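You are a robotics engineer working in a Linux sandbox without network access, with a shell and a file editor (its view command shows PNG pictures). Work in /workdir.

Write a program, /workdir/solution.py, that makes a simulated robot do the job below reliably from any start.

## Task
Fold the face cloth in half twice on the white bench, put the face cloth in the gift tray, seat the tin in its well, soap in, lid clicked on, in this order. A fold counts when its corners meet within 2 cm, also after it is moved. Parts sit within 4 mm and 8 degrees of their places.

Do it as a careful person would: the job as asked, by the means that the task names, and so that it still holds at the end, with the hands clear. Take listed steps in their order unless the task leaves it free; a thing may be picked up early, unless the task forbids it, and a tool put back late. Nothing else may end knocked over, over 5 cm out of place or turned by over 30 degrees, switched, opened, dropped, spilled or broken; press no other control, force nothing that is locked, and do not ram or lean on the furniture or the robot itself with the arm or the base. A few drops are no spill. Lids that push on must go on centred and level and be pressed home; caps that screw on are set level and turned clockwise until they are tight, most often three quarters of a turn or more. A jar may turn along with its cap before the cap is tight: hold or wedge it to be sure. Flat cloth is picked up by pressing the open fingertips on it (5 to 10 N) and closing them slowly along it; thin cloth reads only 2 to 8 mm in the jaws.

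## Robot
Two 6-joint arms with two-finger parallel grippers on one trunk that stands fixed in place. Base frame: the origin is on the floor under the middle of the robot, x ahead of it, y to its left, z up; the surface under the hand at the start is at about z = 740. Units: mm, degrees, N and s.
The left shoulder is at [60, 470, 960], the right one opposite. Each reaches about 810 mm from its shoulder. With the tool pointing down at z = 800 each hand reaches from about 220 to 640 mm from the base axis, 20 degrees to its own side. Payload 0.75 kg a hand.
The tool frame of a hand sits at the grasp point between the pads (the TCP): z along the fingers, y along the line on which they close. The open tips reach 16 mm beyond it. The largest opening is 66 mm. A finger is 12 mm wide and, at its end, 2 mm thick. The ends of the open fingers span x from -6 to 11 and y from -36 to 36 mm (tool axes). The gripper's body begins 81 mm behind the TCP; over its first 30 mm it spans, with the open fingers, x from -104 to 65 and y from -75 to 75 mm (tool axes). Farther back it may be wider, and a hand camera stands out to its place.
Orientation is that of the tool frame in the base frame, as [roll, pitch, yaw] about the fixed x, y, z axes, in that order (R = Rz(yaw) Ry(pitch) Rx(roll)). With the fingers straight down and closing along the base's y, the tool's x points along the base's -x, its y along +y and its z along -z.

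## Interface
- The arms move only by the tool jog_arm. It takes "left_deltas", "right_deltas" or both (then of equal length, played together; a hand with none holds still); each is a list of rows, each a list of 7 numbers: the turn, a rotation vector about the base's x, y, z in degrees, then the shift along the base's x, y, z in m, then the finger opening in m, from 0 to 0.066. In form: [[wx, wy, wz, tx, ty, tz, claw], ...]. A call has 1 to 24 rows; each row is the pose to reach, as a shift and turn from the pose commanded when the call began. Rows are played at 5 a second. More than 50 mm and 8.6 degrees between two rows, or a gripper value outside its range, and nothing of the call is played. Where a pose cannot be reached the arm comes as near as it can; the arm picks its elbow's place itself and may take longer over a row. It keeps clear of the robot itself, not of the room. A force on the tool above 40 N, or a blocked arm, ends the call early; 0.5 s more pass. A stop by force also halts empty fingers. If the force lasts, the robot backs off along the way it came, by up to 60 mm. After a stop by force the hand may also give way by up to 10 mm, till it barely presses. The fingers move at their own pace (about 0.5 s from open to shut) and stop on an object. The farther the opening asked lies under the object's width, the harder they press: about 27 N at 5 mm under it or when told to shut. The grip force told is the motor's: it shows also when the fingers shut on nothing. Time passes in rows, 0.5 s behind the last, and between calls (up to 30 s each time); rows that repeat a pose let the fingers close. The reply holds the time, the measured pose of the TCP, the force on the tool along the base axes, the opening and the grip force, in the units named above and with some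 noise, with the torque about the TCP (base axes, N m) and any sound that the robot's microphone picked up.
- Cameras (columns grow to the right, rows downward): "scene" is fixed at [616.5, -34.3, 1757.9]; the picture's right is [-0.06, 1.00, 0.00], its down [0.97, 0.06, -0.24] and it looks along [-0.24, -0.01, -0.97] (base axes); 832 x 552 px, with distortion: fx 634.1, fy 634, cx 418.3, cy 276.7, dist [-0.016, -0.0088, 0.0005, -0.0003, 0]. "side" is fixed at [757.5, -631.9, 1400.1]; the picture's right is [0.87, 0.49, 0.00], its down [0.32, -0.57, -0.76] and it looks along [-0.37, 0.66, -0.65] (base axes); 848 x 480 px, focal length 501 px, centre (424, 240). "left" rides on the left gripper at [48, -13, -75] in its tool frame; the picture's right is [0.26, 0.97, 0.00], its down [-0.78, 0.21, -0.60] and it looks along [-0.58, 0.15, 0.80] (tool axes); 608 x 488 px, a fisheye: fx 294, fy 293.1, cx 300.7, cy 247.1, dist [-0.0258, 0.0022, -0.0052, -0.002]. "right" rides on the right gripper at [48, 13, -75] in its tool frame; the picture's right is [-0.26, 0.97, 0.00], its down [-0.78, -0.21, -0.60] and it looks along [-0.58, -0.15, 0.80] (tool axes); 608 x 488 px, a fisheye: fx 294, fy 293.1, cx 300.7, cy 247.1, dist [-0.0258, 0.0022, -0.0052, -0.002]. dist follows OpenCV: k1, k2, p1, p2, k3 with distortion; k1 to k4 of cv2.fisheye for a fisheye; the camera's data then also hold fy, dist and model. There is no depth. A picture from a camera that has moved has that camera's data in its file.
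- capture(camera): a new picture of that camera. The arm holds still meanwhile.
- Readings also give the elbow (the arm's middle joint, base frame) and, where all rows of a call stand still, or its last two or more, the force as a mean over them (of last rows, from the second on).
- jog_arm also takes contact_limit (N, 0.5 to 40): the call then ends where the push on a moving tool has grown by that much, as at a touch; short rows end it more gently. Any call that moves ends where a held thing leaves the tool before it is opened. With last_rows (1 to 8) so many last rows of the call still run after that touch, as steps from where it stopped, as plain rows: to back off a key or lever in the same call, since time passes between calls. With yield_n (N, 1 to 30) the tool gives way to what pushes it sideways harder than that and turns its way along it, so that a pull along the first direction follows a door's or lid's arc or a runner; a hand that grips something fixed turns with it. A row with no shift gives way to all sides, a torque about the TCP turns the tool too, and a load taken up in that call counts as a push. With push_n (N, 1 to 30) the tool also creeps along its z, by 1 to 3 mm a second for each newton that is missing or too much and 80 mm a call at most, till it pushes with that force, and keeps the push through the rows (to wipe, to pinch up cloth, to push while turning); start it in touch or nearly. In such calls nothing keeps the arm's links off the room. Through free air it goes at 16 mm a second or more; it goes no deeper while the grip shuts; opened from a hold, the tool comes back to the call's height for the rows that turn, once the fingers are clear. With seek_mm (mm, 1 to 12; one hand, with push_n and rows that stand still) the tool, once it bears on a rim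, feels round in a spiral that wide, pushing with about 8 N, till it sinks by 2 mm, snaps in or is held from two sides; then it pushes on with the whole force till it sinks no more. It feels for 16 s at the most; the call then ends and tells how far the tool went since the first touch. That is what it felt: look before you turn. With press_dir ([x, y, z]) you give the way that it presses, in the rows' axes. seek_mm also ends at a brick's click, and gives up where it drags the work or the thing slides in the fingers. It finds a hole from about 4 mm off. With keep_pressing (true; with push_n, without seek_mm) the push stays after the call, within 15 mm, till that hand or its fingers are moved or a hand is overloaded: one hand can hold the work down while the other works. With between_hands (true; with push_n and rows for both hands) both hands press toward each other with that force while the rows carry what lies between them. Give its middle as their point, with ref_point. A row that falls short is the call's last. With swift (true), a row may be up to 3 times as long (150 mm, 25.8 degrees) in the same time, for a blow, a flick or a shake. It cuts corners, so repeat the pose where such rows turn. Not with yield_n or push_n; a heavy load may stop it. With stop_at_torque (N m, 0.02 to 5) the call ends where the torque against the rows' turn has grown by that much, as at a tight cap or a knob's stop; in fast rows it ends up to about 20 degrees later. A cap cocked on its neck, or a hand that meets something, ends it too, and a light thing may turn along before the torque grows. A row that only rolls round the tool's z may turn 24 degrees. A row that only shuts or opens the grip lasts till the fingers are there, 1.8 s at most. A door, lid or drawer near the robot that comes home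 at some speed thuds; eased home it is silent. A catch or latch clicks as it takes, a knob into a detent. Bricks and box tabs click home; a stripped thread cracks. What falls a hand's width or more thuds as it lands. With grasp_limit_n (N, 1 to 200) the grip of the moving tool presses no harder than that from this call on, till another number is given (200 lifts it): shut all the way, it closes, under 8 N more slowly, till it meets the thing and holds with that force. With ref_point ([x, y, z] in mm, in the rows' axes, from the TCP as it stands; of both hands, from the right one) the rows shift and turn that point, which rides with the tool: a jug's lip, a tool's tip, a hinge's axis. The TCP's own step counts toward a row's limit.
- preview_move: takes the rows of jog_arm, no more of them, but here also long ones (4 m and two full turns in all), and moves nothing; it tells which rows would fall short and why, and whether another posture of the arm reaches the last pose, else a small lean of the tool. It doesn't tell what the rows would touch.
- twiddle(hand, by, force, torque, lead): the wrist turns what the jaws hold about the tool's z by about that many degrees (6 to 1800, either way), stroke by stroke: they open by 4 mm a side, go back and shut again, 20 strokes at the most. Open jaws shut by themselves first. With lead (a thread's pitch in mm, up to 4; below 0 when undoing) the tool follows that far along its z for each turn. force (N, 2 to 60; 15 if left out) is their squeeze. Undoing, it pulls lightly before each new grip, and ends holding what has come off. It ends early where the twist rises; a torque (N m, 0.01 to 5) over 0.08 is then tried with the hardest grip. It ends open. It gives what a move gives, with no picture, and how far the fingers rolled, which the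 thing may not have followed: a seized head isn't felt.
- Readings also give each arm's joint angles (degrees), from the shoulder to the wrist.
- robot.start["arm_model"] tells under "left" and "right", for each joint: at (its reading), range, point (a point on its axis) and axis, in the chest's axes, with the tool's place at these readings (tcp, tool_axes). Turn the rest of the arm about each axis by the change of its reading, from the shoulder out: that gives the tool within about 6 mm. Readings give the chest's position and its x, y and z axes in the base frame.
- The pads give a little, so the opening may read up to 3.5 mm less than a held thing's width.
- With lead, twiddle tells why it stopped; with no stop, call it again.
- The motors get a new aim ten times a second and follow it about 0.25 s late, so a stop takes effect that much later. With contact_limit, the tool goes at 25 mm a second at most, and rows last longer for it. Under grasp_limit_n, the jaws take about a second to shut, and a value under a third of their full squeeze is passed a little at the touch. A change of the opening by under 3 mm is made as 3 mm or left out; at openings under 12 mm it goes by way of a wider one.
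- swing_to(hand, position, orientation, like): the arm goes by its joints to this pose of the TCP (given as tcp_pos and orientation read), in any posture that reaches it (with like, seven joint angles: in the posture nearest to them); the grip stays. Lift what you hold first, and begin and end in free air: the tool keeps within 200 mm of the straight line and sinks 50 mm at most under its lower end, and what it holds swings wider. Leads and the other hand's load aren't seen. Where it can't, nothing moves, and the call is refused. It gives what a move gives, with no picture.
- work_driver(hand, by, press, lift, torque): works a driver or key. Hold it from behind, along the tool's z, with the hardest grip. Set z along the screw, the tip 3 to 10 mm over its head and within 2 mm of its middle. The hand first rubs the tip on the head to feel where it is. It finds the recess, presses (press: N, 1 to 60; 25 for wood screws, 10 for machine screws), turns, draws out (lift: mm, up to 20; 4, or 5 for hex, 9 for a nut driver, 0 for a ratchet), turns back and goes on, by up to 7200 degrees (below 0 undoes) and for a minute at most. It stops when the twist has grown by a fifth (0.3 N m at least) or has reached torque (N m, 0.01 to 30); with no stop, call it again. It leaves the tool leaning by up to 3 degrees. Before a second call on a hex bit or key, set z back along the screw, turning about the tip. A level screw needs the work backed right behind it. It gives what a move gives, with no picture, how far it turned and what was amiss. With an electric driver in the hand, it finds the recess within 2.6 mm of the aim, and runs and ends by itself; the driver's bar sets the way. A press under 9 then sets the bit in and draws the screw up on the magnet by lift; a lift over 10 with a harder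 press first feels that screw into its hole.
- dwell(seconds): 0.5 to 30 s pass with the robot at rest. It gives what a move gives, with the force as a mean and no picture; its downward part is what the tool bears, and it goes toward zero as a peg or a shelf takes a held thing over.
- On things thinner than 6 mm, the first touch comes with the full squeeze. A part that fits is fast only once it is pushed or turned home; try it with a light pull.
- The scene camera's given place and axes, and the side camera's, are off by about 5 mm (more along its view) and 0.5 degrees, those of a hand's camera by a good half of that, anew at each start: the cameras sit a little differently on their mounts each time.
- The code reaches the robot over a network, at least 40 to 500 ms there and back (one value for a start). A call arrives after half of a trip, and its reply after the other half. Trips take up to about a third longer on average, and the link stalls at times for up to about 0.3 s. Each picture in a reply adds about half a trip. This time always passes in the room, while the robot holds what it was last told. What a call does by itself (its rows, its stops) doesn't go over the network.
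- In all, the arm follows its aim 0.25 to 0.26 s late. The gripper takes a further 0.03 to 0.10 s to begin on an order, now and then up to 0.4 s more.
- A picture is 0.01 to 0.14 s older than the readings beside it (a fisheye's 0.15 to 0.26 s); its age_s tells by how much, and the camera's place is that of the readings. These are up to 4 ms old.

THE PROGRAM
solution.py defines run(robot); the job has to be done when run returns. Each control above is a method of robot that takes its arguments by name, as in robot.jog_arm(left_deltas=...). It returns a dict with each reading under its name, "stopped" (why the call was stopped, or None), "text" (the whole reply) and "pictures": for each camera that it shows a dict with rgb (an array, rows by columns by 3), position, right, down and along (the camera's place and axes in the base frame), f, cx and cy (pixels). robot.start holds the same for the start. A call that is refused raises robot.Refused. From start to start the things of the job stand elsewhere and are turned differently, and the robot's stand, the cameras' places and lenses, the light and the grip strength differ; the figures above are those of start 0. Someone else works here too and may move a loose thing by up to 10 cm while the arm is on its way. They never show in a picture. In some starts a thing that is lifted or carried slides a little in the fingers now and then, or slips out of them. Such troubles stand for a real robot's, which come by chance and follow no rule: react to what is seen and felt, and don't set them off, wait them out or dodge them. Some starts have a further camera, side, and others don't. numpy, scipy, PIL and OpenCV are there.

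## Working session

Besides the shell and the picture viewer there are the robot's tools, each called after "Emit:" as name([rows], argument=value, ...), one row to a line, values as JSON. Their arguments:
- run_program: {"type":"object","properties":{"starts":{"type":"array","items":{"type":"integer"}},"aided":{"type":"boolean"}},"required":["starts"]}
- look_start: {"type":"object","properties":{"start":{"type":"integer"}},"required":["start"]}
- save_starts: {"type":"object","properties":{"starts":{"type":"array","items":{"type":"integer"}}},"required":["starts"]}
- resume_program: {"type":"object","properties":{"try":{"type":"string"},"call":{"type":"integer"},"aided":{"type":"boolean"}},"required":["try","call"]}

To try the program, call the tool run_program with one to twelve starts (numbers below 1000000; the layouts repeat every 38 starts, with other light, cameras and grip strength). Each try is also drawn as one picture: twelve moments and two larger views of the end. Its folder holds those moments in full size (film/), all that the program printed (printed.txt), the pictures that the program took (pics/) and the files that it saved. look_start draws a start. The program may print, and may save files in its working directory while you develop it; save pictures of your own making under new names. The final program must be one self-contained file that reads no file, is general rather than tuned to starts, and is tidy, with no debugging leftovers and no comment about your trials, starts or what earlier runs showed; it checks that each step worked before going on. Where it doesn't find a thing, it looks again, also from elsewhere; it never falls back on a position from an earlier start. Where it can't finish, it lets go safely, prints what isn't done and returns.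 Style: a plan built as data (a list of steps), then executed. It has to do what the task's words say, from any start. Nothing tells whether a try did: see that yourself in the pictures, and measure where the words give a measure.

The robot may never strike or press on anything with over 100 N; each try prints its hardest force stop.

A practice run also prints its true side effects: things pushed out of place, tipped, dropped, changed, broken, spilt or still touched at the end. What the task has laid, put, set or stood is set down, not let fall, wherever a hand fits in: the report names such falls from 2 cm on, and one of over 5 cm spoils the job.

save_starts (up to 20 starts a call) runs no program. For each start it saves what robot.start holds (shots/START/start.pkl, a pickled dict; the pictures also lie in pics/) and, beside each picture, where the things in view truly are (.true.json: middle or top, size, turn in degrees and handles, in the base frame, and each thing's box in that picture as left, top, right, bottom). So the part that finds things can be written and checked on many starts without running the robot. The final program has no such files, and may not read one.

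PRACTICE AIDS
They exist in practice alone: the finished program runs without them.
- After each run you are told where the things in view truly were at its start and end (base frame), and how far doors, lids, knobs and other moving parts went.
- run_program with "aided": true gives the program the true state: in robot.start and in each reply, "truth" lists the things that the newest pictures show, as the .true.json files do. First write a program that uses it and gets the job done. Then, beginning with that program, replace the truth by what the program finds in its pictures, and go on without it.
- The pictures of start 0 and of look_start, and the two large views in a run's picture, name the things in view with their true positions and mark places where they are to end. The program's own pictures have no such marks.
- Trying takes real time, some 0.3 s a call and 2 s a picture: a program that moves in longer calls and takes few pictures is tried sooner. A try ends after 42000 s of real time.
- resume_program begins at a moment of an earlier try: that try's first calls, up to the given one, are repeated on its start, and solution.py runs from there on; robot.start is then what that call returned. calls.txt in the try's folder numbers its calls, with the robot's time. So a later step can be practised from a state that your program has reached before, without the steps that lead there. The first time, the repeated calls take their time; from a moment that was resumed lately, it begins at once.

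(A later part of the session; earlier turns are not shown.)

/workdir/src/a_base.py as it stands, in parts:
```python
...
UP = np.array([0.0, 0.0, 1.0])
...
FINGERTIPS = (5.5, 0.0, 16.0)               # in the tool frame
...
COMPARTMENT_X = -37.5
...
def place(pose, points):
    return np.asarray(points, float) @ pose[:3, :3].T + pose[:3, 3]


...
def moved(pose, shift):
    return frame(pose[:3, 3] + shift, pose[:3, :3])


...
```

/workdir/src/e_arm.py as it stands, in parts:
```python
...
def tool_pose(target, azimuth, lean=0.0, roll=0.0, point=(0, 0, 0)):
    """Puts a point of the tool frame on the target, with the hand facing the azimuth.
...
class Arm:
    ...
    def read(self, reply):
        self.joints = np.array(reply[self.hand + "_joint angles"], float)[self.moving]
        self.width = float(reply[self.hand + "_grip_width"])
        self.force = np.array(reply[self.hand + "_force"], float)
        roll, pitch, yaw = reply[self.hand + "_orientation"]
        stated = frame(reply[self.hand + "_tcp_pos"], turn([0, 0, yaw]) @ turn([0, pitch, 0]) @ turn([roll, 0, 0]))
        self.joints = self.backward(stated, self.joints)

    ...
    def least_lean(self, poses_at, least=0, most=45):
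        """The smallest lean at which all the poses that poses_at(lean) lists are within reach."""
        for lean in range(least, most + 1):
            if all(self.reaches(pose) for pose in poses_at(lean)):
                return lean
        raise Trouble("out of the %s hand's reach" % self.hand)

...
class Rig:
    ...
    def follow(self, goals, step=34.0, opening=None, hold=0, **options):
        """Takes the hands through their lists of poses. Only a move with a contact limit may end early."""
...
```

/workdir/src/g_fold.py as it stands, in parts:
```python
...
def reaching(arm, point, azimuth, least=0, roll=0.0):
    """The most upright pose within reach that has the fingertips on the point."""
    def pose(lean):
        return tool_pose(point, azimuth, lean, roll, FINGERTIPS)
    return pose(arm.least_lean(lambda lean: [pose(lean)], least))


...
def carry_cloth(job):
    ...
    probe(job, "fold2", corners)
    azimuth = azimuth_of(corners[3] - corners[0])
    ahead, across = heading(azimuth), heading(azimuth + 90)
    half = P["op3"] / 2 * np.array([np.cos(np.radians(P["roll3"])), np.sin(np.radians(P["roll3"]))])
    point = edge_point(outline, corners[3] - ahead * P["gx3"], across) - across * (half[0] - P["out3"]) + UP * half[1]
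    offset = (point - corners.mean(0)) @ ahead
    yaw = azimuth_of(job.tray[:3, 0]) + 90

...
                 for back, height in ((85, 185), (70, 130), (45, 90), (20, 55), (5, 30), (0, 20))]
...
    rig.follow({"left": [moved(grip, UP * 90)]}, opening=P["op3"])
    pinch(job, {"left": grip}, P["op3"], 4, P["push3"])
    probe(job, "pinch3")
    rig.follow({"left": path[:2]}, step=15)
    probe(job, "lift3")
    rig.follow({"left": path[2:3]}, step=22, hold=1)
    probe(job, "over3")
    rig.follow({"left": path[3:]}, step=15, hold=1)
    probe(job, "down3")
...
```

```bash
cd /workdir; cat src/f_cal.py src/g_fold.py; cat dev/hooks.py dev/x3.py dev/build.sh
```

```text
# ---------------------------------------------------------------- getting ready

class Job:
    """The robot and what is known about the work so far."""

    def __init__(self, robot):
        self.rig = Rig(robot)
        self.tray = None

    def park(self, hands=HANDS):
        """Lifts the hands and takes them out to their own sides, clear of the work and of the cameras' view."""
        goals = {}
        for hand in hands:
            arm = self.rig.arms[hand]
            rest = tool_pose(level(arm.shoulder + [280, SIDE[hand] * 10, 0], BENCH + 230), 0)
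            lifted = moved(arm.pose, UP * max(0, BENCH + 130 - arm.pose[2, 3]))
            while not arm.reaches(lifted):
                lifted = moved(lifted, -5 * heading(arm.toward(lifted[:3, 3])))
            if self.rig.distance(hand, rest) > 25:
                goals[hand] = [lifted, rest]
        if goals:
            self.rig.follow(goals, step=44, hold=1)

    def aim(self, hand, target, distance, swing=0.0, lean=10):
        """A pose within reach whose camera has the target in the free part of its picture."""
        arm = self.rig.arms[hand]
        for extra in range(0, 300, 20):
            for angle in range(lean, 51, 2):
                pose = tool_pose(target, arm.toward(target) + swing, angle,
                                 point=(30 - 0.22 * (distance + extra + 75), 0, distance + extra))
                if arm.reaches(pose, 8):
                    return pose
        raise Trouble("no view within reach")

    def survey_cloth(self, height=3.0):
        self.park()
        self.scene = self.rig.look("scene")
        outline = cloth_outline(self.scene, height)
        if outline is None:
            raise Trouble("the cloth was not found")
        return outline


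def sight(job, hand, target, locate):
    """Views a landmark from three sides. Returns the joints and its pose in the camera's frame for each.

    The fingers in these pictures show how the camera sits on the hand.
    """
    rig, arm = job.rig, job.rig.arms[hand]
    views = []
    for swing, lean, distance in ((0, 20, 200), (25, 30, 230), (-25, 14, 220)):
        rig.follow({hand: [job.aim(hand, target, distance, swing, lean)]}, step=44, opening=OPEN, hold=2)
        views.append((rig.look(hand, mask=False), arm.joints))
    job.park([hand])
    fingers = fit_shape([view.posed(arm.stated_mount) for view, _ in views], finger_edges, np.eye(4),
                        [2.5] * 3 + [0.2] * 3, (28, 20, 12, 8, 5, 3, 2), arm.stated_mount[:3, 3])
    if fingers.support < 0.6:
        raise Trouble("the %s fingers were not recognised" % hand)
    arm.mount = inverse(fingers.pose) @ arm.stated_mount
    sightings = []
    for view, joints in views:
        view.pose = arm.true_pose(joints) @ arm.mount
        for body in finger_bodies(OPEN):
            view.hide(place(arm.true_pose(joints), body))
        fit = locate(view)
        if fit and fit.support > 0.55 and fit.seen > 0.4:
            sightings.append((joints, inverse(view.pose) @ fit.pose))
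    if len(sightings) < 2:
        raise Trouble("the %s hand did not see its landmark" % hand)
    return sightings


def adjust(arm, sightings, landmark, freedom):
    """Learns the arm's errors from sightings of a landmark on the bench, and returns where that truly lies."""
    mount = arm.mount

    def located(x):
        return nudged(landmark, np.array([x[0], x[1], 0, 0, 0, x[2]]))

    def misfit(x):
        arm.offsets, arm.shift, arm.mount = x[3:9], x[9:12], nudged(mount, x[12:])
        gaps = [step_between(arm.true_pose(joints) @ arm.mount @ seen, located(x)) for joints, seen in sightings]
        return (np.array(gaps) / [0.7, 0.7, 0.7, 0.2, 0.2, 0.2]).ravel()

    spread = freedom + [0.5, 0.4, 0.4, 2, 2, 2] + [3] * 3 + [0.4] * 3 + [0.2] * 3
    x = np.zeros(len(spread))
    for scale in (100, 10, 2):
        x = solve(misfit, x, spread, scale, rounds=3)
    if np.abs(misfit(x)).max() > 8:
        arm.offsets, arm.shift = np.zeros(6), np.zeros(3)
        raise Trouble("the %s hand's views do not agree" % arm.hand)
    return located(x)


def calibrate_left(job):
    """Learns how the left arm and the scene camera are off, with the tray as their common landmark."""
    rig = job.rig
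    job.park()
    rough = find_tray(rig.look("scene"), [15, 15, 8, 0.5, 0.5, 5])
    if not rough:
        raise Trouble("the tray was not found")
    yaw = azimuth_of(rough.pose[:3, 0])
    guess = frame(level(rough.pose[:3, 3], BENCH), turn(UP * yaw))
    sightings = sight(job, "left", guess[:3, 3], lambda view: find_tray(view, [20, 20, 15, 3, 3, 5], yaw))
    job.tray = adjust(rig.left, sightings, guess, [8, 8, 1])
    scene = rig.look("scene")
    fit = fit_tray([scene], job.tray, [5, 5, 8, 0.5, 0.5, 0.5], scene.pose[:3, 3])
    if fit.support < 0.55:
        raise Trouble("the tray has moved")
    rig.fixed["scene"] = job.tray @ inverse(fit.pose) @ scene.pose


def calibrate_right(job):
    """Learns how the right arm is off, with the cloth as the landmark."""
    outline = job.survey_cloth()
    landmark = frame(outline.mean(0))
    edges = [outline_edge(outline - outline.mean(0))]
    sightings = sight(job, "right", landmark[:3, 3], lambda view: fit_shape(
        [view], lambda _eye: edges, landmark, [20, 20, 15, 3, 3, 5], (45, 30, 15, 8, 4, 3, 2)))
    adjust(job.rig.right, sightings, landmark, [1, 1, 0.2])


# ---------------------------------------------------------------- folding

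P = dict(op1=40, out1=10, roll1=3, back1=30, low1=14, rel1=26, sweep1=5, side1=7, op2=50, out2=8, roll2=6, gx2=68, back2=31, low2=22, rel2=30, sweep2=5,
         op3=66, out3=5, gx3=38, roll3=14, end3=28, high=1.0, push3=8)
LAYER = 4.5
ARC = ((136, 94), (96, 87), (60, 68), (32, 41), (12, 16), (0, 0))   # how far short of its goal and above it a hem travels


def edge_point(outline, point, outward):
    """Where the outline ends in that direction, on the line through the point."""
    band = outline[np.abs((outline - point) @ np.cross(UP, outward)) < 6]
    return level(point + outward * np.max((band - point) @ outward), BENCH) if len(band) else level(point, BENCH)


def reaching(arm, point, azimuth, least=0, roll=0.0):
    """The most upright pose within reach that has the fingertips on the point."""
    def pose(lean):
        return tool_pose(point, azimuth, lean, roll, FINGERTIPS)
    return pose(arm.least_lean(lambda lean: [pose(lean)], least))


def pinch(job, grips, opening, layers, push=6):
    """Lowers the open fingers onto the cloth, presses and closes them along it."""
    rig = job.rig
    rig.go({hand: [moved(pose, UP * (LAYER * layers + 16) - 4 * heading(rig.arms[hand].toward(pose[:3, 3])))]
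            for hand, pose in grips.items()}, within=2, opening=opening, hold=1)
    for hand, pose in grips.items():
        arm, press = rig.arms[hand], dict(push_n=push, press_dir=[0, 0, -1])
        rig.follow({hand: [moved(arm.pose, UP * (pose[2, 3] + layers - arm.pose[2, 3]))]}, step=6)
        for _ in range(4):
            height = arm.pose[2, 3]
            rig.grip([hand], opening, 3, **press)
            if height - arm.pose[2, 3] < 2 and arm.force[2] > push - 1:
                break
        rig.jog({hand: [[0.0] * 6 + [share * opening / 1000] for share in (1, 0.8, 0.6, 0.4, 0)]}, grasp_limit_n=200, **press)


def fold_away(job):
    """The first fold: both hands take the near corners, draw the cloth within reach and lay them on the far ones."""
    rig = job.rig
    outline = job.survey_cloth()
    corners = corners_of(outline)
    near_edge, right_edge = bench_edges(job.scene, outline)
    things = clutter(job.scene)
    things = things[(np.abs(things[:, 0] - near_edge - 130) < 110) & (things[:, 1] > outline[:, 1].mean())]
    left_limit = max(min(20, things[:, 1].min(initial=1e3) - 30), right_edge + 320)
    far_limit = max(near_edge + 190, 460)
    azimuth = azimuth_of(corners[0] - corners[1]) - 90
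    ahead, grips = heading(azimuth), {}
    for hand, corner in zip(HANDS, corners):
        point = edge_point(outline, corner - SIDE[hand] * heading(azimuth + 90) * 20, -ahead) + ahead * (P["op1"] / 2 - P["out1"])
        grips[hand] = reaching(rig.arms[hand], point, azimuth - 90 * SIDE[hand], 10, SIDE[hand] * P["roll1"])
    rig.follow({hand: [moved(grips[hand], UP * 110)] for hand in HANDS}, opening=P["op1"])
    pinch(job, grips, P["op1"], 1)
    rig.follow({hand: [moved(grips[hand], UP * 45)] for hand in HANDS}, step=15)
    probe(job, "lift1")
    span = np.linalg.norm(corners[0] - corners[1]) - 40

    def hem(middle, azimuth):
        return {hand: reaching(rig.arms[hand], middle + SIDE[hand] * heading(azimuth + 90) * span / 2,
                               azimuth - 90 * SIDE[hand], 10) for hand in HANDS}

    def both(stations):
        return {hand: [station[hand] for station in stations] for hand in HANDS}

    start_x = max(near_edge - 10, min(corners[:2, 0].mean(), far_limit - 290))
    rig.follow(both([hem(np.array([start_x, left_limit - 151, BENCH + 30]), 0),
                     hem(np.array([far_limit - 226, left_limit - 151, BENCH + 125]), 0)]), step=20, hold=1)
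    far = corners_of(cloth_outline(rig.look("scene")), 0)[2:]
    azimuth = azimuth_of(far[1] - far[0]) - 90
    ahead = heading(azimuth)
    goal = level(far.mean(0), BENCH + P["low1"]) - ahead * P["back1"] + heading(azimuth + 90) * P["side1"]
    probe(job, "drag", far)
    arc = [hem(goal - ahead * back + UP * height * P["high"], azimuth) for back, height in ARC]
    rig.go(both(arc), within=3, step=20, hold=1)
    slid = dict.fromkeys(HANDS, 0.0)
    for _ in range(4):
        ends = {hand: cloth_end(rig.look(hand), corner, ahead, -SIDE[hand] * np.arange(4, 30, 2)) or 0.0
                for hand, corner in zip(HANDS, far[::-1])}
        note("ends", ends)
        if max(ends[hand] - slid[hand] for hand in HANDS) < 4:
            break
        slid = {hand: max(ends[hand], slid[hand]) for hand in HANDS}
        rig.go({hand: [moved(station[hand], ahead * slid[hand]) for station in arc[-2:]] for hand in HANDS}, within=3, step=15, hold=1)
    probe(job, "down1", slid)
    rig.grip(HANDS, P["rel1"])
    rig.follow({hand: [moved(arc[-1][hand], ahead * (slid[hand] + P["sweep1"]) + UP * 25), arc[-4][hand]] for hand in HANDS}, step=20)


def fold_across(job):
    """The second fold: the right hand takes the middle of the right edge and lays it on the left one."""
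    rig, arm = job.rig, job.rig.right
    outline = job.survey_cloth(6.0)
    corners = corners_of(outline)
    probe(job, "fold1", corners)
    across = unit(corners[3] - corners[2])
    azimuth = azimuth_of(across) - 90
    ahead = heading(azimuth)
    point = edge_point(outline, corners[2] - ahead * P["gx2"], -across) + across * (P["op2"] / 2 - P["out2"])
    goal = edge_point(outline, corners[3] - ahead * P["gx2"], across) - across * P["back2"] + UP * P["low2"]
    grip = reaching(arm, point, azimuth, 0, P["roll2"])
    rig.follow({"right": [moved(grip, UP * 90)]}, opening=P["op2"])
    pinch(job, {"right": grip}, P["op2"], 2, 7)
    rig.follow({"right": [moved(grip, UP * 40)]}, step=15)
    probe(job, "lift2")
    arc = [reaching(arm, goal - across * back + UP * height * P["high"], azimuth) for back, height in ((225, 40), (185, 75)) + ARC]
    rig.go({"right": arc}, within=2.5, step=20, hold=1)
    probe(job, "down2", {"right": arc[-1]})
    rig.grip(["right"], P["rel2"])
    rig.follow({"right": [reaching(arm, goal + across * P["sweep2"] + UP * 25, azimuth),
                          reaching(arm, goal + UP * 90 - across * 40, azimuth)]}, step=20)


def carry_cloth(job):
    """The left hand takes all layers at the open side and lays the cloth into the tray's compartment."""
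    rig, arm = job.rig, job.rig.left
    outline = job.survey_cloth(10.0)
    corners = corners_of(outline)
    probe(job, "fold2", corners)
    azimuth = azimuth_of(corners[3] - corners[0])
    ahead, across = heading(azimuth), heading(azimuth + 90)
    half = P["op3"] / 2 * np.array([np.cos(np.radians(P["roll3"])), np.sin(np.radians(P["roll3"]))])
    point = edge_point(outline, corners[3] - ahead * P["gx3"], across) - across * (half[0] - P["out3"]) + UP * half[1]
    offset = (point - corners.mean(0)) @ ahead
    yaw = azimuth_of(job.tray[:3, 0]) + 90

    def route(lean):
        stations = [(point, azimuth, P["roll3"]), (point + UP * 60 - across * 10, azimuth, P["roll3"]),
                    (point + UP * 180 - across * 30, azimuth, P["roll3"])]
        stations += [(place(job.tray, (COMPARTMENT_X - P["end3"] + back, offset, height)), yaw, P["roll3"])
                     for back, height in ((85, 185), (70, 130), (45, 90), (20, 55), (5, 30), (0, 20))]
        return [tool_pose(at, facing, lean, -roll, FINGERTIPS) for at, facing, roll in stations]

    grip, *path = route(arm.least_lean(route))
    rig.follow({"left": [moved(grip, UP * 90)]}, opening=P["op3"])
    pinch(job, {"left": grip}, P["op3"], 4, P["push3"])
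    probe(job, "pinch3")
    rig.follow({"left": path[:2]}, step=15)
    probe(job, "lift3")
    rig.follow({"left": path[2:3]}, step=22, hold=1)
    probe(job, "over3")
    rig.follow({"left": path[3:]}, step=15, hold=1)
    probe(job, "down3")
    rig.grip(["left"], 40)
    rig.follow({"left": [moved(path[-1], UP * 30 + heading(yaw + 90) * 10), moved(path[-1], UP * 100)]}, step=20)
    job.park()
    probe(job, "carried")


# ---- dev hooks
import pickle, builtins, sys, traceback, time as _time
np.set_printoptions(precision=1, suppress=True, linewidth=200)
_OUT = open('out.txt', 'w')
def note(*a): builtins.print(*a, file=_OUT, flush=True)
class Spy:
    def __init__(s, robot):
        s.robot, s.start, s.Refused, s.log, s.truth, s.time = robot, robot.start, robot.Refused, [], {}, 0
        s.take(robot.start)
    def take(s, r):
        tr = r.get('truth')
        if isinstance(tr, dict): tr = tr['things']
        for t in tr or []:
            if 'centre' in t or t['name'] == 'white bench': s.truth[t['name']] = t
        s.time = r.get('time', s.time)
    def __getattr__(s, name):
        def call(**k):
            r = getattr(s.robot, name)(**k); s.take(r)
            s.log.append((name, k, r))
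            if name == 'capture': note(len(s.log), 'capture', k['camera'])
            else:
                hs = [h for h in HANDS if h + '_deltas' in k]
                note(len(s.log), name, 't', r.get('time'), {a: b for a, b in k.items() if 'deltas' not in a} or '',
                     *['%s n%d %s F%s w%s' % (h[0], len(k[h + '_deltas']), np.array(r[h + '_tcp_pos']), np.array(r[h + '_force']), r[h + '_grip_width']) for h in hs], r['stopped'] or '')
            return r
        return call
LAYOUTS={(528, -172): 0, (504, -229): 1, (535, -55): 2, (547, -192): 3, (502, -126): 4, (569, -114): 5, (519, -187): 6, (561, -174): 7, (515, -216): 8, (456, -69): 9, (541, -204): 10, (516, -167): 11, (496, -126): 12, (450, -85): 13, (570, -78): 14, (480, -226): 15, (510, -221): 16, (486, -248): 17, (524, -122): 18, (516, -221): 19, (559, -143): 20, (504, -21): 21, (517, -96): 22, (467, -146): 23, (525, -134): 24, (550, -177): 25, (521, -64): 26, (471, -132): 27, (498, -128): 28, (501, -223): 29, (464, -2): 30, (434, -138): 31, (486, -108): 32, (501, -93): 33, (495, -196): 34, (539, -171): 35, (533, -148): 36, (532, -252): 37}
def layout():
    c=[t for t in (SPY.start['truth']['things'] if isinstance(SPY.start['truth'],dict) else SPY.start['truth']) if t['name']=='face cloth'][0]['centre']
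    return LAYOUTS[min(LAYOUTS,key=lambda k:abs(k[0]-c[0])+abs(k[1]-c[1]))]
def run(robot):
    global SPY
    SPY = Spy(robot); job = Job(SPY); SPY.job = job; SPY.extra = {}
    try: experiment(job)
    except Exception: builtins.print(traceback.format_exc().split('\n')[-2][-200:]); note(traceback.format_exc())
    finally:
        for e in SPY.log:
            for p in e[2].get('pictures', {}).values(): p.pop('rgb', None)
        cal = {h: (a.offsets, a.shift, a.mount) for h, a in job.rig.arms.items()}
        st = {**SPY.start, "pictures": {c: {k: v for k, v in p.items() if k != "rgb"} for c, p in SPY.start["pictures"].items()}}
        pickle.dump(dict(start=st, log=SPY.log, cal=cal, fixed=job.rig.fixed, tray=job.tray, extra=SPY.extra), open('log.pkl', 'wb'))
ORDER=[]
def tcorners():
    c=np.array(SPY.truth['face cloth']['own_corners'],float)
    if not ORDER:
        a=np.degrees(np.arctan2(*(c-c.mean(0))[:,[1,0]].T)); ORDER.extend(int(np.argmin(np.abs(wrapped(a-t)))) for t in (135,-135,-45,45))
    return place(SPY.W,c[ORDER])
def I(a): return ' '.join('%d'%round(x) for x in np.ravel(a))
def probe(job,tag,data=None):
    rig=job.rig
    cams={'hover1':['left'],'lift1':['left','right'],'down1':['left','right'],'hover2':['right'],'lift2':['right'],'down2':['right'],'hover3':['left'],'pinch3':['left'],'lift3':['left','scene'],'over3':['left','scene'],'down3':['left'],'carried':['scene']}.get(tag,[])
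    for c in cams: rig.look(c)
    if tag in('down1','down2','lift3','over3','down3','fold1','fold2') and 'side' in rig.fixed: rig.look('side')
    c=tcorners(); tips={h:place(a.pose,FINGERTIPS) for h,a in rig.arms.items()}
    SPY.extra.setdefault('probe',[]).append((tag,len(SPY.log),c,tips,{h:a.width for h,a in rig.arms.items()},data,SPY.truth['face cloth']['top_z']))
    note('##',tag,c.round().tolist(),tips)
    if tag in('fold1','fold2','carried'): print(tag,*[I(c[k]-c[3]) if tag!='fold1' else I(c[k]-c[3-k]) for k in ((0,1) if tag=='fold1' else (0,1,2))],'top %d'%SPY.truth['face cloth']['top_z'],sep=' | ')
def prepare(job):
    calibrate_left(job); t=SPY.truth['gift tray']; SPY.W=job.tray@inverse(frame(level(t['centre'],740),turn(UP*t['yaw']))); SPY.W=frame(job.tray[:3,3]-level(t['centre'],740))
    calibrate_right(job); tcorners(); note('cal',job.rig.right.offsets,job.rig.right.shift,SPY.W[:3,3])
def experiment(job):
    V={0:{},2:dict(gx3=28),5:dict(gx3=50),9:dict(high=.88),15:dict(high=.88,gx3=28),17:dict(gx3=50),21:dict(roll3=19),31:dict(high=.88,roll3=19)}.get(layout(),{})
    P.update(V); print(V)
    prepare(job); fold_away(job); fold_across(job); carry_cloth(job)
#!/bin/bash
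# build.sh [experiment]  -> solution.py
cd /workdir
if [ -n "$1" ]; then cat src/[a-y]_*.py dev/hooks.py dev/$1.py > solution.py; else cat src/[a-z]_*.py > solution.py; fi
python3 -m py_compile solution.py && wc -l solution.py
```

```bash
cd /workdir; python3 - <<'E'
import re
s=open('src/g_fold.py').read()
old=s[s.index("    def route(lean):"):s.index("    rig.follow({\"left\": [moved(grip, UP * 90)]}, opening=P[\"op3\"])")]
new='''    stations = [(point, azimuth), (point + UP * 60 - across * 10, azimuth), (point + UP * 175 - across * 10, azimuth)]
    stations += [(place(job.tray, (COMPARTMENT_X - P["end3"] + back, offset, height)), yaw)
                 for back, height in ((85, 185), (70, 130), (45, 90), (20, 55), (5, 30), (0, 20))]
    lean = arm.least_lean(lambda lean: [tool_pose(*stations[end], lean, -P["roll3"], FINGERTIPS) for end in (0, -1)])
    grip, *path = [reaching(arm, *station, lean, -P["roll3"]) for station in stations]
'''
s=s.replace(old,new)
open('src/g_fold.py','w').write(s)
E
tail -32 src/g_fold.py; dev/build.sh x3; ls runs | tail -12; tail -12 runs/010_start21/out.txt | cut -c1-200
```

```text
def carry_cloth(job):
    """The left hand takes all layers at the open side and lays the cloth into the tray's compartment."""
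    rig, arm = job.rig, job.rig.left
    outline = job.survey_cloth(10.0)
    corners = corners_of(outline)
    probe(job, "fold2", corners)
    azimuth = azimuth_of(corners[3] - corners[0])
    ahead, across = heading(azimuth), heading(azimuth + 90)
    half = P["op3"] / 2 * np.array([np.cos(np.radians(P["roll3"])), np.sin(np.radians(P["roll3"]))])
    point = edge_point(outline, corners[3] - ahead * P["gx3"], across) - across * (half[0] - P["out3"]) + UP * half[1]
    offset = (point - corners.mean(0)) @ ahead
    yaw = azimuth_of(job.tray[:3, 0]) + 90

    stations = [(point, azimuth), (point + UP * 60 - across * 10, azimuth), (point + UP * 175 - across * 10, azimuth)]
    stations += [(place(job.tray, (COMPARTMENT_X - P["end3"] + back, offset, height)), yaw)
                 for back, height in ((85, 185), (70, 130), (45, 90), (20, 55), (5, 30), (0, 20))]
    lean = arm.least_lean(lambda lean: [tool_pose(*stations[end], lean, -P["roll3"], FINGERTIPS) for end in (0, -1)])
    grip, *path = [reaching(arm, *station, lean, -P["roll3"]) for station in stations]
    rig.follow({"left": [moved(grip, UP * 90)]}, opening=P["op3"])
    pinch(job, {"left": grip}, P["op3"], 4, P["push3"])
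    probe(job, "pinch3")
    rig.follow({"left": path[:2]}, step=15)
    probe(job, "lift3")
    rig.follow({"left": path[2:3]}, step=22, hold=1)
    probe(job, "over3")
    rig.follow({"left": path[3:]}, step=15, hold=1)
    probe(job, "down3")
    rig.grip(["left"], 40)
    rig.follow({"left": [moved(path[-1], UP * 30 + heading(yaw + 90) * 10), moved(path[-1], UP * 100)]}, step=20)
    job.park()
    probe(job, "carried")
1066 solution.py
009_start21
009_start31
009_start5
009_start9
010_start0
010_start15
010_start17
010_start2
010_start21
010_start31
010_start5
010_start9
    try: experiment(job)
         ~~~~~~~~~~^^^^^
  File "solution.py", line 1046, in experiment
    prepare(job); fold_away(job); fold_across(job); carry_cloth(job)
                                                    ~~~~~~~~~~~^^^^^
  File "solution.py", line 967, in carry_cloth
    grip, *path = route(arm.least_lean(route))
                        ~~~~~~~~~~~~~~^^^^^^^
  File "solution.py", line 632, in least_lean
    raise Trouble("out of the %s hand's reach" % self.hand)
<run_path>.Trouble: out of the left hand's reach
```

Emit:
run_program(starts=[0,2,5,9,15,17,21,31], aided=true)

```text
start 0: the program ran to its end; ended at 141 s after 86 calls; force stops 0; side effects: none; picture: runs/011_start0/film.png
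truly, at the start (base frame, mm): face cloth middle [528.0, -172.0, 743.0], its own corners [[333.0, -66.0, 743.0], [420.0, -355.0, 743.0], [712.0, -274.0, 743.0], [626.0, 15.0, 743.0]], 100% lying open; white bench top [680.0, 190.0, 740.0], turned -90.0 degrees; gift tray top [572.0, 247.0, 745.0], turned -95.0 degrees; gift tray middle [569.0, 210.0, 754.0], turned -95.0 degrees; soap tin middle [330.0, 313.0, 760.0], turned -129.0 degrees; round soap middle [366.0, 205.0, 758.0], turned 90.0 degrees; soap tin lid middle [318.0, 130.0, 752.0], turned -172.0 degrees; tin board middle [366.0, 205.0, 743.0], turned -90.0 degrees; folded yellow t-shirt middle [504.0, 556.0, 775.0], turned -89.0 degrees
truly, at the end (base frame, mm): face cloth middle [592.0, 239.0, 760.0], its own corners [[658.0, 309.0, 753.0], [638.0, 317.0, 759.0], [659.0, 301.0, 763.0], [654.0, 310.0, 748.0]], 27% lying open; white bench top [680.0, 190.0, 740.0], turned -90.0 degrees; gift tray top [572.0, 247.0, 745.0], turned -95.0 degrees; gift tray middle [569.0, 210.0, 754.0], turned -95.0 degrees; soap tin middle [330.0, 313.0, 760.0], turned -129.0 degrees; round soap middle [366.0, 205.0, 758.0], turned 90.0 degrees; soap tin lid middle [318.0, 130.0, 752.0], turned -172.0 degrees; folded yellow t-shirt middle [504.0, 556.0, 775.0], turned -89.0 degrees; folded yellow t-shirt middle [521.0, 561.0, 755.0], turned -91.0 degrees; shirt board middle [510.0, 560.0, 743.0], turned -90.0 degrees; tin board middle [366.0, 205.0, 743.0], turned -90.0 degrees
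{}
fold1 | 2 0 14 | -16 4 9 | top 760
fold2 | 5 -2 4 | -12 19 3 | 6 13 17 | top 775
carried | 4 -1 5 | -16 7 11 | 5 -9 15 | top 786

start 2: the program ran to its end; ended at 147 s after 88 calls; force stops 0; side effects: none; picture: runs/011_start2/film.png
truly, at the start (base frame, mm): face cloth middle [535.0, -55.0, 743.0], its own corners [[354.0, 73.0, 743.0], [406.0, -224.0, 743.0], [706.0, -178.0, 743.0], [654.0, 119.0, 743.0]], 100% lying open; white bench top [680.0, 290.0, 740.0], turned -90.0 degrees; gift tray top [560.0, 337.0, 745.0], turned -95.0 degrees; gift tray middle [557.0, 300.0, 754.0], turned -95.0 degrees; soap tin middle [366.0, 395.0, 760.0], turned 90.0 degrees; round soap middle [366.0, 305.0, 758.0], turned 90.0 degrees; soap tin lid middle [340.0, 192.0, 752.0], turned 126.0 degrees; tin board middle [366.0, 305.0, 743.0], turned -90.0 degrees; folded yellow t-shirt middle [503.0, 656.0, 775.0], turned -89.0 degrees; folded yellow t-shirt middle [520.0, 661.0, 755.0], turned -91.0 degrees; shirt board middle [510.0, 660.0, 743.0], turned -90.0 degrees
truly, at the end (base frame, mm): face cloth middle [576.0, 325.0, 763.0], its own corners [[624.0, 416.0, 755.0], [628.0, 399.0, 762.0], [619.0, 393.0, 778.0], [624.0, 408.0, 748.0]], 24% lying open; white bench top [680.0, 290.0, 740.0], turned -90.0 degrees; gift tray top [560.0, 337.0, 745.0], turned -95.0 degrees; gift tray middle [557.0, 300.0, 754.0], turned -95.0 degrees; soap tin middle [366.0, 395.0, 760.0], turned 90.0 degrees; round soap middle [366.0, 305.0, 758.0], turned 90.0 degrees; soap tin lid middle [340.0, 192.0, 752.0], turned 126.0 degrees; tin board middle [366.0, 305.0, 743.0], turned -90.0 degrees; folded yellow t-shirt middle [503.0, 656.0, 775.0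], turned -89.0 degrees; folded yellow t-shirt middle [520.0, 661.0, 755.0], turned -91.0 degrees; shirt board middle [510.0, 660.0, 743.0], turned -90.0 degrees
{'gx3': 28}
fold1 | -9 9 13 | 7 21 10 | top 761
fold2 | -4 9 5 | 0 2 12 | -23 0 23 | top 775
carried | 0 8 7 | 4 -9 14 | -5 -15 30 | top 800

start 5: the program ran to its end; ended at 142 s after 92 calls; force stops 0; side effects: none; picture: runs/011_start5/film.png
truly, at the start (base frame, mm): face cloth middle [569.0, -114.0, 743.0], its own corners [[411.0, 41.0, 743.0], [414.0, -261.0, 743.0], [718.0, -263.0, 743.0], [714.0, 39.0, 743.0]], 100% lying open; white bench top [730.0, 290.0, 740.0], turned -90.0 degrees; gift tray top [622.0, 327.0, 745.0], turned -88.0 degrees; gift tray middle [623.0, 290.0, 754.0], turned -88.0 degrees; soap tin middle [409.0, 383.0, 760.0], turned 87.0 degrees; round soap middle [404.0, 293.0, 758.0], turned 87.0 degrees; soap tin lid middle [399.0, 203.0, 752.0], turned 87.0 degrees; tin board middle [404.0, 293.0, 743.0], turned -93.0 degrees
truly, at the end (base frame, mm): face cloth middle [624.0, 331.0, 762.0], its own corners [[693.0, 385.0, 751.0], [692.0, 394.0, 749.0], [692.0, 401.0, 759.0], [690.0, 377.0, 749.0]], 25% lying open; white bench top [730.0, 290.0, 740.0], turned -90.0 degrees; gift tray top [622.0, 327.0, 745.0], turned -88.0 degrees; gift tray middle [623.0, 290.0, 754.0], turned -88.0 degrees; soap tin middle [409.0, 383.0, 760.0], turned 87.0 degrees; round soap middle [404.0, 293.0, 758.0], turned 87.0 degrees; soap tin lid middle [399.0, 203.0, 752.0], turned 87.0 degrees; tin board middle [404.0, 293.0, 743.0], turned -93.0 degrees; folded yellow t-shirt middle [553.0, 656.0, 775.0], turned -89.0 degrees; folded yellow t-shirt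 middle [570.0, 661.0, 755.0], turned -91.0 degrees; shirt board middle [560.0, 660.0, 743.0], turned -90.0 degrees
{'gx3': 50}
fold1 | 6 -3 10 | 0 19 12 | top 765
fold2 | 6 -2 5 | 10 2 10 | 11 6 20 | top 774
carried | 3 8 2 | 2 17 0 | 2 24 10 | top 783

start 9: the program ran to its end; ended at 150 s after 94 calls; force stops 0; side effects: none; picture: runs/011_start9/film.png
truly, at the start (base frame, mm): face cloth middle [456.0, -69.0, 743.0], its own corners [[299.0, 87.0, 743.0], [300.0, -215.0, 743.0], [604.0, -219.0, 743.0], [602.0, 83.0, 743.0]], 100% lying open; white bench top [630.0, 290.0, 740.0], turned -90.0 degrees; gift tray top [520.0, 356.0, 745.0], turned -91.0 degrees; gift tray middle [519.0, 318.0, 754.0], turned -91.0 degrees; soap tin middle [289.0, 445.0, 759.0], turned -29.0 degrees; round soap middle [316.0, 305.0, 758.0], turned 90.0 degrees; soap tin lid middle [274.0, 185.0, 751.0], turned -123.0 degrees; tin board middle [316.0, 305.0, 743.0], turned -90.0 degrees; folded yellow t-shirt middle [453.0, 656.0, 775.0], turned -89.0 degrees; folded yellow t-shirt middle [470.0, 661.0, 755.0], turned -91.0 degrees; shirt board middle [460.0, 660.0, 743.0], turned -90.0 degrees
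truly, at the end (base frame, mm): face cloth middle [523.0, 351.0, 763.0], its own corners [[561.0, 417.0, 749.0], [565.0, 425.0, 748.0], [585.0, 424.0, 748.0], [579.0, 412.0, 748.0]], 25% lying open; white bench top [630.0, 290.0, 740.0], turned -90.0 degrees; gift tray top [520.0, 356.0, 745.0], turned -91.0 degrees; gift tray middle [519.0, 318.0, 754.0], turned -91.0 degrees; soap tin middle [289.0, 445.0, 759.0], turned -29.0 degrees; round soap middle [316.0, 305.0, 758.0], turned 90.0 degrees; soap tin lid middle [274.0, 185.0, 751.0], turned -123.0 degrees; folded yellow t-shirt middle [453.0, 656.0, 775.0], turned -89.0 degrees; tin board middle [316.0, 305.0, 743.0], turned -90.0 degrees; folded yellow t-shirt middle [470.0, 661.0, 755.0], turned -91.0 degrees; shirt board middle [460.0, 660.0, 743.0], turned -90.0 degrees
{'high': 0.88}
fold1 | -18 7 9 | -13 19 6 | top 759
fold2 | -18 8 4 | -10 15 8 | 6 16 13 | top 774
carried | -18 5 1 | -14 13 0 | 6 12 0 | top 797

start 15: the program ran to its end; ended at 150 s after 107 calls; force stops 0; side effects: none; picture: runs/011_start15/film.png
truly, at the start (base frame, mm): face cloth middle [480.0, -226.0, 743.0], its own corners [[315.0, -78.0, 743.0], [332.0, -380.0, 743.0], [636.0, -368.0, 743.0], [618.0, -66.0, 743.0]], 100% lying open; white bench top [680.0, 190.0, 740.0], turned -90.0 degrees; gift tray top [572.0, 248.0, 745.0], turned -85.0 degrees; gift tray middle [575.0, 211.0, 754.0], turned -85.0 degrees; soap tin middle [332.0, 336.0, 760.0], turned -1.0 degrees; round soap middle [349.0, 231.0, 758.0], turned 88.0 degrees; soap tin lid middle [347.0, 141.0, 752.0], turned 88.0 degrees; tin board middle [349.0, 231.0, 743.0], turned -92.0 degrees; folded yellow t-shirt middle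 [503.0, 556.0, 775.0], turned -89.0 degrees; folded yellow t-shirt middle [520.0, 561.0, 755.0], turned -91.0 degrees
truly, at the end (base frame, mm): face cloth middle [590.0, 244.0, 761.0], its own corners [[613.0, 324.0, 754.0], [616.0, 331.0, 754.0], [632.0, 326.0, 762.0], [630.0, 321.0, 748.0]], 25% lying open; white bench top [680.0, 190.0, 740.0], turned -90.0 degrees; gift tray top [572.0, 249.0, 745.0], turned -85.0 degrees; gift tray middle [575.0, 211.0, 754.0], turned -85.0 degrees; soap tin middle [332.0, 336.0, 760.0], turned -1.0 degrees; round soap middle [349.0, 231.0, 758.0], turned 88.0 degrees; soap tin lid middle [347.0, 141.0, 752.0], turned 88.0 degrees; folded yellow t-shirt middle [503.0, 556.0, 775.0], turned -89.0 degrees; folded yellow t-shirt middle [520.0, 561.0, 755.0], turned -91.0 degrees; shirt board middle [510.0, 560.0, 743.0], turned -90.0 degrees; tin board middle [349.0, 231.0, 743.0], turned -92.0 degrees
{'high': 0.88, 'gx3': 28}
fold1 | -9 5 8 | -20 12 19 | top 762
fold2 | -8 4 5 | 0 12 1 | 10 6 17 | top 773
carried | -17 3 6 | -14 10 6 | 2 5 14 | top 798

start 17: the program ran to its end; ended at 140 s after 94 calls; force stops 0; side effects: none; picture: runs/011_start17/film.png
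truly, at the start (base frame, mm): face cloth middle [486.0, -248.0, 743.0], its own corners [[281.0, -165.0, 743.0], [399.0, -442.0, 743.0], [681.0, -328.0, 743.0], [562.0, -51.0, 743.0]], 100% lying open; white bench top [630.0, 140.0, 740.0], turned -90.0 degrees; gift tray top [530.0, 193.0, 745.0], turned -90.0 degrees; gift tray middle [530.0, 156.0, 754.0], turned -90.0 degrees; soap tin middle [291.0, 289.0, 760.0], turned -168.0 degrees; round soap middle [316.0, 155.0, 758.0], turned 90.0 degrees; soap tin lid middle [300.0, 79.0, 752.0], turned -33.0 degrees; tin board middle [316.0, 155.0, 743.0], turned -90.0 degrees; folded yellow t-shirt middle [454.0, 506.0, 775.0], turned -89.0 degrees; folded yellow t-shirt middle [471.0, 511.0, 755.0], turned -91.0 degrees; shirt board middle [460.0, 510.0, 743.0], turned -90.0 degrees
truly, at the end (base frame, mm): face cloth middle [528.0, 193.0, 761.0], its own corners [[594.0, 259.0, 751.0], [589.0, 269.0, 755.0], [593.0, 269.0, 765.0], [575.0, 275.0, 748.0]], 26% lying open; white bench top [630.0, 140.0, 740.0], turned -90.0 degrees; gift tray top [530.0, 193.0, 745.0], turned -90.0 degrees; gift tray middle [530.0, 156.0, 754.0], turned -90.0 degrees; soap tin middle [291.0, 289.0, 760.0], turned -168.0 degrees; round soap middle [316.0, 155.0, 758.0], turned 90.0 degrees; soap tin lid middle [300.0, 79.0, 752.0], turned -33.0 degrees; folded yellow t-shirt middle [454.0, 506.0, 775.0], turned -89.0 degrees; folded yellow t-shirt middle [471.0, 511.0, 755.0], turned -91.0 degrees; shirt board middle [460.0, 510.0, 743.0], turned -90.0 degrees; tin board middle [316.0, 155.0, 743.0], turned -90.0 degrees
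{'gx3': 50}
fold1 | 3 6 8 | -2 17 6 | top 758
fold2 | 3 6 5 | 2 18 10 | 5 14 21 | top 774
carried | 19 -16 3 | 14 -6 7 | 18 -6 17 | top 779

start 21: the program ran to its end; ended at 141 s after 92 calls; force stops 0; side effects: none; picture: runs/011_start21/film.png
truly, at the start (base frame, mm): face cloth middle [504.0, -21.0, 743.0], its own corners [[371.0, 157.0, 743.0], [328.0, -142.0, 743.0], [628.0, -191.0, 743.0], [671.0, 108.0, 743.0]], 100% lying open; white bench top [680.0, 340.0, 740.0], turned -90.0 degrees; gift tray top [582.0, 378.0, 745.0], turned -105.0 degrees; gift tray middle [573.0, 342.0, 754.0], turned -105.0 degrees; soap tin middle [313.0, 427.0, 759.0], turned -143.0 degrees; round soap middle [361.0, 349.0, 758.0], turned 91.0 degrees; soap tin lid middle [306.0, 267.0, 751.0], turned -110.0 degrees; tin board middle [361.0, 349.0, 743.0], turned -89.0 degrees
truly, at the end (base frame, mm): face cloth middle [591.0, 377.0, 762.0], its own corners [[671.0, 430.0, 748.0], [675.0, 428.0, 753.0], [676.0, 432.0, 759.0], [648.0, 448.0, 748.0]], 25% lying open; white bench top [680.0, 340.0, 740.0], turned -90.0 degrees; gift tray top [582.0, 378.0, 745.0], turned -105.0 degrees; gift tray middle [573.0, 342.0, 754.0], turned -105.0 degrees; soap tin middle [313.0, 427.0, 759.0], turned -143.0 degrees; round soap middle [361.0, 349.0, 758.0], turned 91.0 degrees; soap tin lid middle [306.0, 267.0, 751.0], turned -110.0 degrees; tin board middle [361.0, 349.0, 743.0], turned -89.0 degrees; folded yellow t-shirt middle [503.0, 706.0, 775.0], turned -89.0 degrees; folded yellow t-shirt middle [520.0, 711.0, 755.0], turned -91.0 degrees; shirt board middle [510.0, 710.0, 743.0], turned -90.0 degrees
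{'roll3': 19}
fold1 | 9 -7 5 | 5 24 12 | top 768
fold2 | 9 -5 3 | 16 -12 6 | 16 -1 18 | top 775
carried | 23 -18 0 | 27 -20 5 | 28 -16 11 | top 787

start 31: the program ran to its end; ended at 163 s after 92 calls; force stops 0; side effects: none; picture: runs/011_start31/film.png
truly, at the start (base frame, mm): face cloth middle [434.0, -138.0, 743.0], its own corners [[293.0, 33.0, 743.0], [265.0, -268.0, 743.0], [566.0, -302.0, 743.0], [594.0, -1.0, 743.0]], 100% lying open; white bench top [630.0, 240.0, 740.0], turned -90.0 degrees; gift tray top [518.0, 281.0, 745.0], turned -93.0 degrees; gift tray middle [516.0, 243.0, 754.0], turned -93.0 degrees; soap tin middle [284.0, 339.0, 760.0], turned 95.0 degrees; round soap middle [307.0, 265.0, 758.0], turned 86.0 degrees; soap tin lid middle [301.0, 175.0, 752.0], turned 86.0 degrees; tin board middle [307.0, 265.0, 743.0], turned -94.0 degrees; folded yellow t-shirt middle [453.0, 606.0, 775.0], turned -89.0 degrees; folded yellow t-shirt middle [470.0, 611.0, 755.0], turned -91.0 degrees; shirt board middle [460.0, 610.0, 743.0], turned -90.0 degrees
truly, at the end (base frame, mm): face cloth middle [538.0, 248.0, 762.0], its own corners [[601.0, 315.0, 748.0], [592.0, 342.0, 748.0], [594.0, 342.0, 759.0], [597.0, 103.0, 758.0]], 32% lying open; white bench top [630.0, 240.0, 740.0], turned -90.0 degrees; gift tray top [518.0, 281.0, 745.0], turned -93.0 degrees; gift tray middle [516.0, 243.0, 754.0], turned -93.0 degrees; soap tin middle [284.0, 339.0, 760.0], turned 95.0 degrees; round soap middle [307.0, 265.0, 758.0], turned 86.0 degrees; soap tin lid middle [301.0, 175.0, 752.0], turned 86.0 degrees; folded yellow t-shirt middle [453.0, 606.0, 775.0], turned -89.0 degrees; folded yellow t-shirt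 middle [470.0, 611.0, 755.0], turned -91.0 degrees; shirt board middle [460.0, 610.0, 743.0], turned -90.0 degrees; tin board middle [307.0, 265.0, 743.0], turned -94.0 degrees
{'high': 0.88, 'roll3': 19}
fold1 | -3 4 10 | 2 13 10 | top 759
fold2 | -1 2 5 | -2 22 7 | 0 14 21 | top 774
carried | 4 212 -10 | -5 239 -10 | -3 239 1 | top 791
```

```bash
cd /workdir; cat dev/t18.py; cat dev/pm.py; python3 dev/t18.py 011 down1,fold1 | cut -c1-220; python3 dev/t18.py 011 down2,fold2 | cut -c1-220;  python3 dev/t18.py 011 pinch3,lift3,over3,down3,carried | cut -c1-220
```

```text
from ld import *
load(globals())
tags=sys.argv[2].split(',')
I=lambda a:' '.join('%4d'%round(x) for x in np.ravel(a))
for run in sorted(glob.glob('runs/%s_*'%sys.argv[1])):
  R=Replay(run[5:]); pr={p[0]:p for p in R.d['extra'].get('probe',[])}; o=[]
  for tag in tags:
    if tag not in pr: continue
    _,n,c,tips,w,data,top=pr[tag]
    if tag in('lift1','drag','down1'): o+=['c0-L'+I(c[0]-tips['left']),'c1-R'+I(c[1]-tips['right']),'L-c3'+I(tips['left']-c[3]),'R-c2'+I(tips['right']-c[2]),'w %.1f %.1f'%(w['left'],w['right'])]
    if tag=='down1': o+=['c3,c2 moved'+I((c-pr['drag'][2])[[3,2],:2])]
    if tag in('lift2','down2'): o+=['c1-R'+I(c[1]-tips['right']),'c2-R'+I(c[2]-tips['right']),'R-c3'+I(tips['right']-c[3]),'w %.1f'%w['right']]
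    if tag=='fold1': o+=['=>'+I(c[0]-c[3]),I(c[1]-c[2])]
    if tag in('fold2','carried'): o+=['=>'+I(c[0]-c[3]),I(c[1]-c[3]),I(c[2]-c[3])]
    if tag in('pinch3','lift3','over3','down3'): o+=[I(c[k]-tips['left']) for k in (3,0,1,2)]+['w %.1f'%w['left']]
  print('%2s'%run.split('start')[1],*o,sep='|')
# pm.py cols width run:tag[:cam] ...   montage of the pictures taken at probes
from ld import *
import cv2
ims=[]
for a in sys.argv[3:]:
    run,tag,*cam=a.split(':'); R=Replay(run); pr=R.d['extra']['probe']
    for t in tag.split(','):
      for p in pr:
        if p[0]!=t: continue
        n=p[1]; got=[]
        while n>0 and R.log[n-1][0]=='capture': got.insert(0,n); n-=1
        for n in got:
            c=R.log[n-1][1]['camera']
            if cam and c not in cam[0].split(','): continue
            im=R.rgb(n,c)
            if c in('scene','side'):
                G={}; load(G,'ab'); pic=R.reply(n)['pictures'][c]; v=G['View'](pic,G['stated_pose'](pic)); q=v.project(p[2].mean(0)).astype(int); r=110 if c=='side' else 130
                im=np.pad(im,((r,r),(r,r),(0,0)))[q[1]+r//5:q[1]+2*r-r//5,q[0]:q[0]+2*r]; im=cv2.resize(im,(608,488),interpolation=cv2.INTER_CUBIC)
            else: im=cv2.resize(im[20:380,80:528],(608,488))
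            im=np.clip(255*(im/255.)**.8,0,255).astype(np.uint8)
            cv2.putText(im,'%s %s %s'%(run.split('start')[1],t,c),(5,22),0,.8,(255,0,0),2); ims.append(im)
grid(ims,int(sys.argv[1]),int(sys.argv[2]))
 0|c0-L  -1   10    8|c1-R   2  -16    6|L-c3 -20  -17    9|R-c2 -31   23   11|w 5.5 2.6|c3,c2 moved -10    4    1    4|=>   2    0   14| -16    4    9
15|c0-L   2   12    7|c1-R   7   -5   -6|L-c3 -30  -10   12|R-c2 -39   17   10|w 2.5 2.7|c3,c2 moved  20    0   10    5|=>  -9    5    8| -20   12   19
17|c0-L   2    9   10|c1-R   4  -12    3|L-c3 -35  -13   12|R-c2 -35   24   10|w 3.9 3.6|c3,c2 moved   2    0    1   -2|=>   3    6    8|  -2   17    6
 2|c0-L   2    9    1|c1-R   5  -11    3|L-c3 -34  -13   13|R-c2 -33   29   12|w 3.7 3.7|c3,c2 moved   1    0   -5   -1|=>  -9    9   13|   7   21   10
21|c0-L   3   10    8|c1-R   3   -7    5|L-c3 -33  -11   13|R-c2 -31   29   10|w 3.6 5.3|c3,c2 moved   7    0    0    0|=>   9   -7    5|   5   24   12
31|c0-L  -3   12    9|c1-R  -1  -15    4|L-c3 -28  -15   11|R-c2 -32   24   11|w 5.4 4.0|c3,c2 moved   1    2    8    2|=>  -3    4   10|   2   13   10
 5|c0-L   1   10    1|c1-R   3   -9    2|L-c3 -29  -13   12|R-c2 -34   26   11|w 3.5 6.8|c3,c2 moved   2    1    1    0|=>   6   -3   10|   0   19   12
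 9|c0-L   1   17    8|c1-R   2   -8   12|L-c3 -33  -15   11|R-c2 -29   27   12|w 2.4 2.2|c3,c2 moved  11    0   -1   -1|=> -18    7    9| -13   19    6
 0|c1-R  51   31   29|c2-R  63  -24   30|R-c3 -66  -30   20|w 6.0|=>   5   -2    4| -12   19    3|   6   13   17
15|c1-R  67   27   14|c2-R  61  -14   36|R-c3 -71  -17   17|w 6.2|=>  -8    4    5|   0   12    1|  10    6   17
17|c1-R  65   21   23|c2-R  60  -19   32|R-c3 -67  -15   17|w 6.6|=>   3    6    5|   2   18   10|   5   14   21
 2|c1-R  78   24   16|c2-R  48    3   33|R-c3 -83  -29   18|w 5.1|=>  -4    9    5|   0    2   12| -23    0   23
21|c1-R  71   12    8|c2-R  58  -18   34|R-c3 -58  -20   18|w 6.2|=>   9   -5    3|  16  -12    6|  16   -1   18
31|c1-R  53   38   32|c2-R  58  -18   17|R-c3 -61  -36   16|w 6.5|=>  -1    2    5|  -2   22    7|   0   14   21
 5|c1-R  70   19   18|c2-R  63  -26   27|R-c3 -63  -24   18|w 6.2|=>   6   -2    5|  10    2   10|  11    6   20
 9|c1-R  60   18   18|c2-R  61  -41   21|R-c3 -74  -12   18|w 6.7|=> -18    8    4| -10   15    8|   6   16   13
 0|  24   20   -1|  34   18   11|  23   17    8|  33   18   36|w 10.4|  21   20    1|  36   15   11|  23   16    8|  38   12   35|w 8.8|  24   16    5|  36    9   16|  24   12   11|  35    5   41|w 8.6|  23   14    3|  3
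15|  19    7   -4|  15    8    8|  28   14   12|  33   -4   44|w 12.7|  19    4    0|  12    4   11|  24   13   17|  24   -4   50|w 9.1|  16    6   -1|  10    7    9|  20   18   14|  25    3   48|w 9.0|  15    7   -3|  1
17|  34   22   10|  41   14   20|  35   25   20|  44   -3   55|w 10.5|  22   30   15|  36   11   32|  30   23   30|  30   -9   64|w 8.4|  23   31    7|  38   13   22|  33   26   20|  37   -6   55|w 8.4|  21   29    6|  4
 2|  28   10   -5|  26   13    3|  25   13   34|  14    6   39|w 13.0|  30    7   -2|  27   11    6|  24    8   36|  12    6   40|w 11.2|  29    4   -3|  27    9    5|  24    8   36|  10    9   40|w 11.2|  28    3   -5| 
21|  22   14   -9|  30   16   14|  50   16   28|  48    6   49|w 15.1|  20   13   -6|  28   15   18|  46   13   34|  40    3   54|w 12.0|  20   11  -10|  29   13   13|  48    9   29|  44    4   47|w 12.0|  19   11  -10| 
31|  27   14  -10|  24   14   -4|  23   22    3|  27   14   36|w 7.9|  69   45 -166|  26   14    1|  24   21    5|  29   11   36|w 6.8|  52 -121 -172|  30    8    1|  30   14    4|  32    6   37|w 6.8|  44 -204  -10|  29
 5|  39   21   -4|  44   26    6|  45   31   11|  43   35   34|w 14.5|  40   20    6|  44   23   17|  44   28   25|  44   22   56|w 13.2|  38   22    1|  42   26   12|  42   32   19|  44   26   52|w 13.2|  38   21   -3| 
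 9|  26   15    5|  14    5    5|  25    9   11|  38   19   20|w 9.4|  20   18    4|  13    6    6|  23    9   13|  35   19   23|w 9.3|  24   17    3|  15    5    5|  25    9   11|  39   20   19|w 9.3|  23   17    3|  14
```

```bash
cd /workdir; python3 dev/pm.py 4 1600 011_start0:carried:scene 011_start2:carried:scene 011_start5:carried:scene 011_start9:carried:scene 011_start15:carried:scene 011_start17:carried:scene 011_start21:carried:scene 011_start31:carried:scene 011_start0:fold2:scene 011_start2:fold2:scene 011_start21:fold2:scene 011_start9:fold2:scene && echo ok
```

```text
ok
```

View /workdir/dev/img/a.png

```text
read_image /workdir/dev/img/a.png failed: ret.returncode=1, ret.stderr=b'convert: the picture is 6400x3852 pixels; each side may be at most 4096\n'
```

```bash
cd /workdir; grep -n "def grid" -A12 dev/ld.py; python3 dev/pm.py 4 400 011_start0:carried:scene 011_start2:carried:scene 011_start5:carried:scene 011_start9:carried:scene 011_start15:carried:scene 011_start17:carried:scene 011_start21:carried:scene 011_start31:carried:scene 011_start0:fold2:scene 011_start2:fold2:scene 011_start21:fold2:scene 011_start9:fold2:scene && echo ok
```

```text
13:def grid(ims,cols,w,name='a'):
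14-    import cv2
15-    ims=[cv2.resize(np.ascontiguousarray(i),(w,int(i.shape[0]*w/i.shape[1])),interpolation=cv2.INTER_AREA if w<i.shape[1] else cv2.INTER_CUBIC) for i in ims]; rows=[]
16-    for k in range(0,len(ims),cols):
17-        r=ims[k:k+cols]; h=max(i.shape[0] for i in r)
18-        rows.append(np.hstack([np.pad(i,((0,h-i.shape[0]),(0,0),(0,0))) for i in r]+[np.zeros((h,w,3),np.uint8)]*(cols-len(r))))
19-    cv2.imwrite(f'/workdir/dev/img/{name}.png',np.vstack(rows)[:,:,::-1])
20-def draw(v,sets,scale=1,crop=None,mask=True):
21-    import cv2
22-    im=v.rgb.copy()
23-    if mask: im[v.clear==0]=im[v.clear==0]*0.6+[70,0,70]
24-    im=cv2.resize(im.astype(np.uint8),None,fx=scale,fy=scale,interpolation=cv2.INTER_CUBIC)
25-    for P,col in sets:
ok
```

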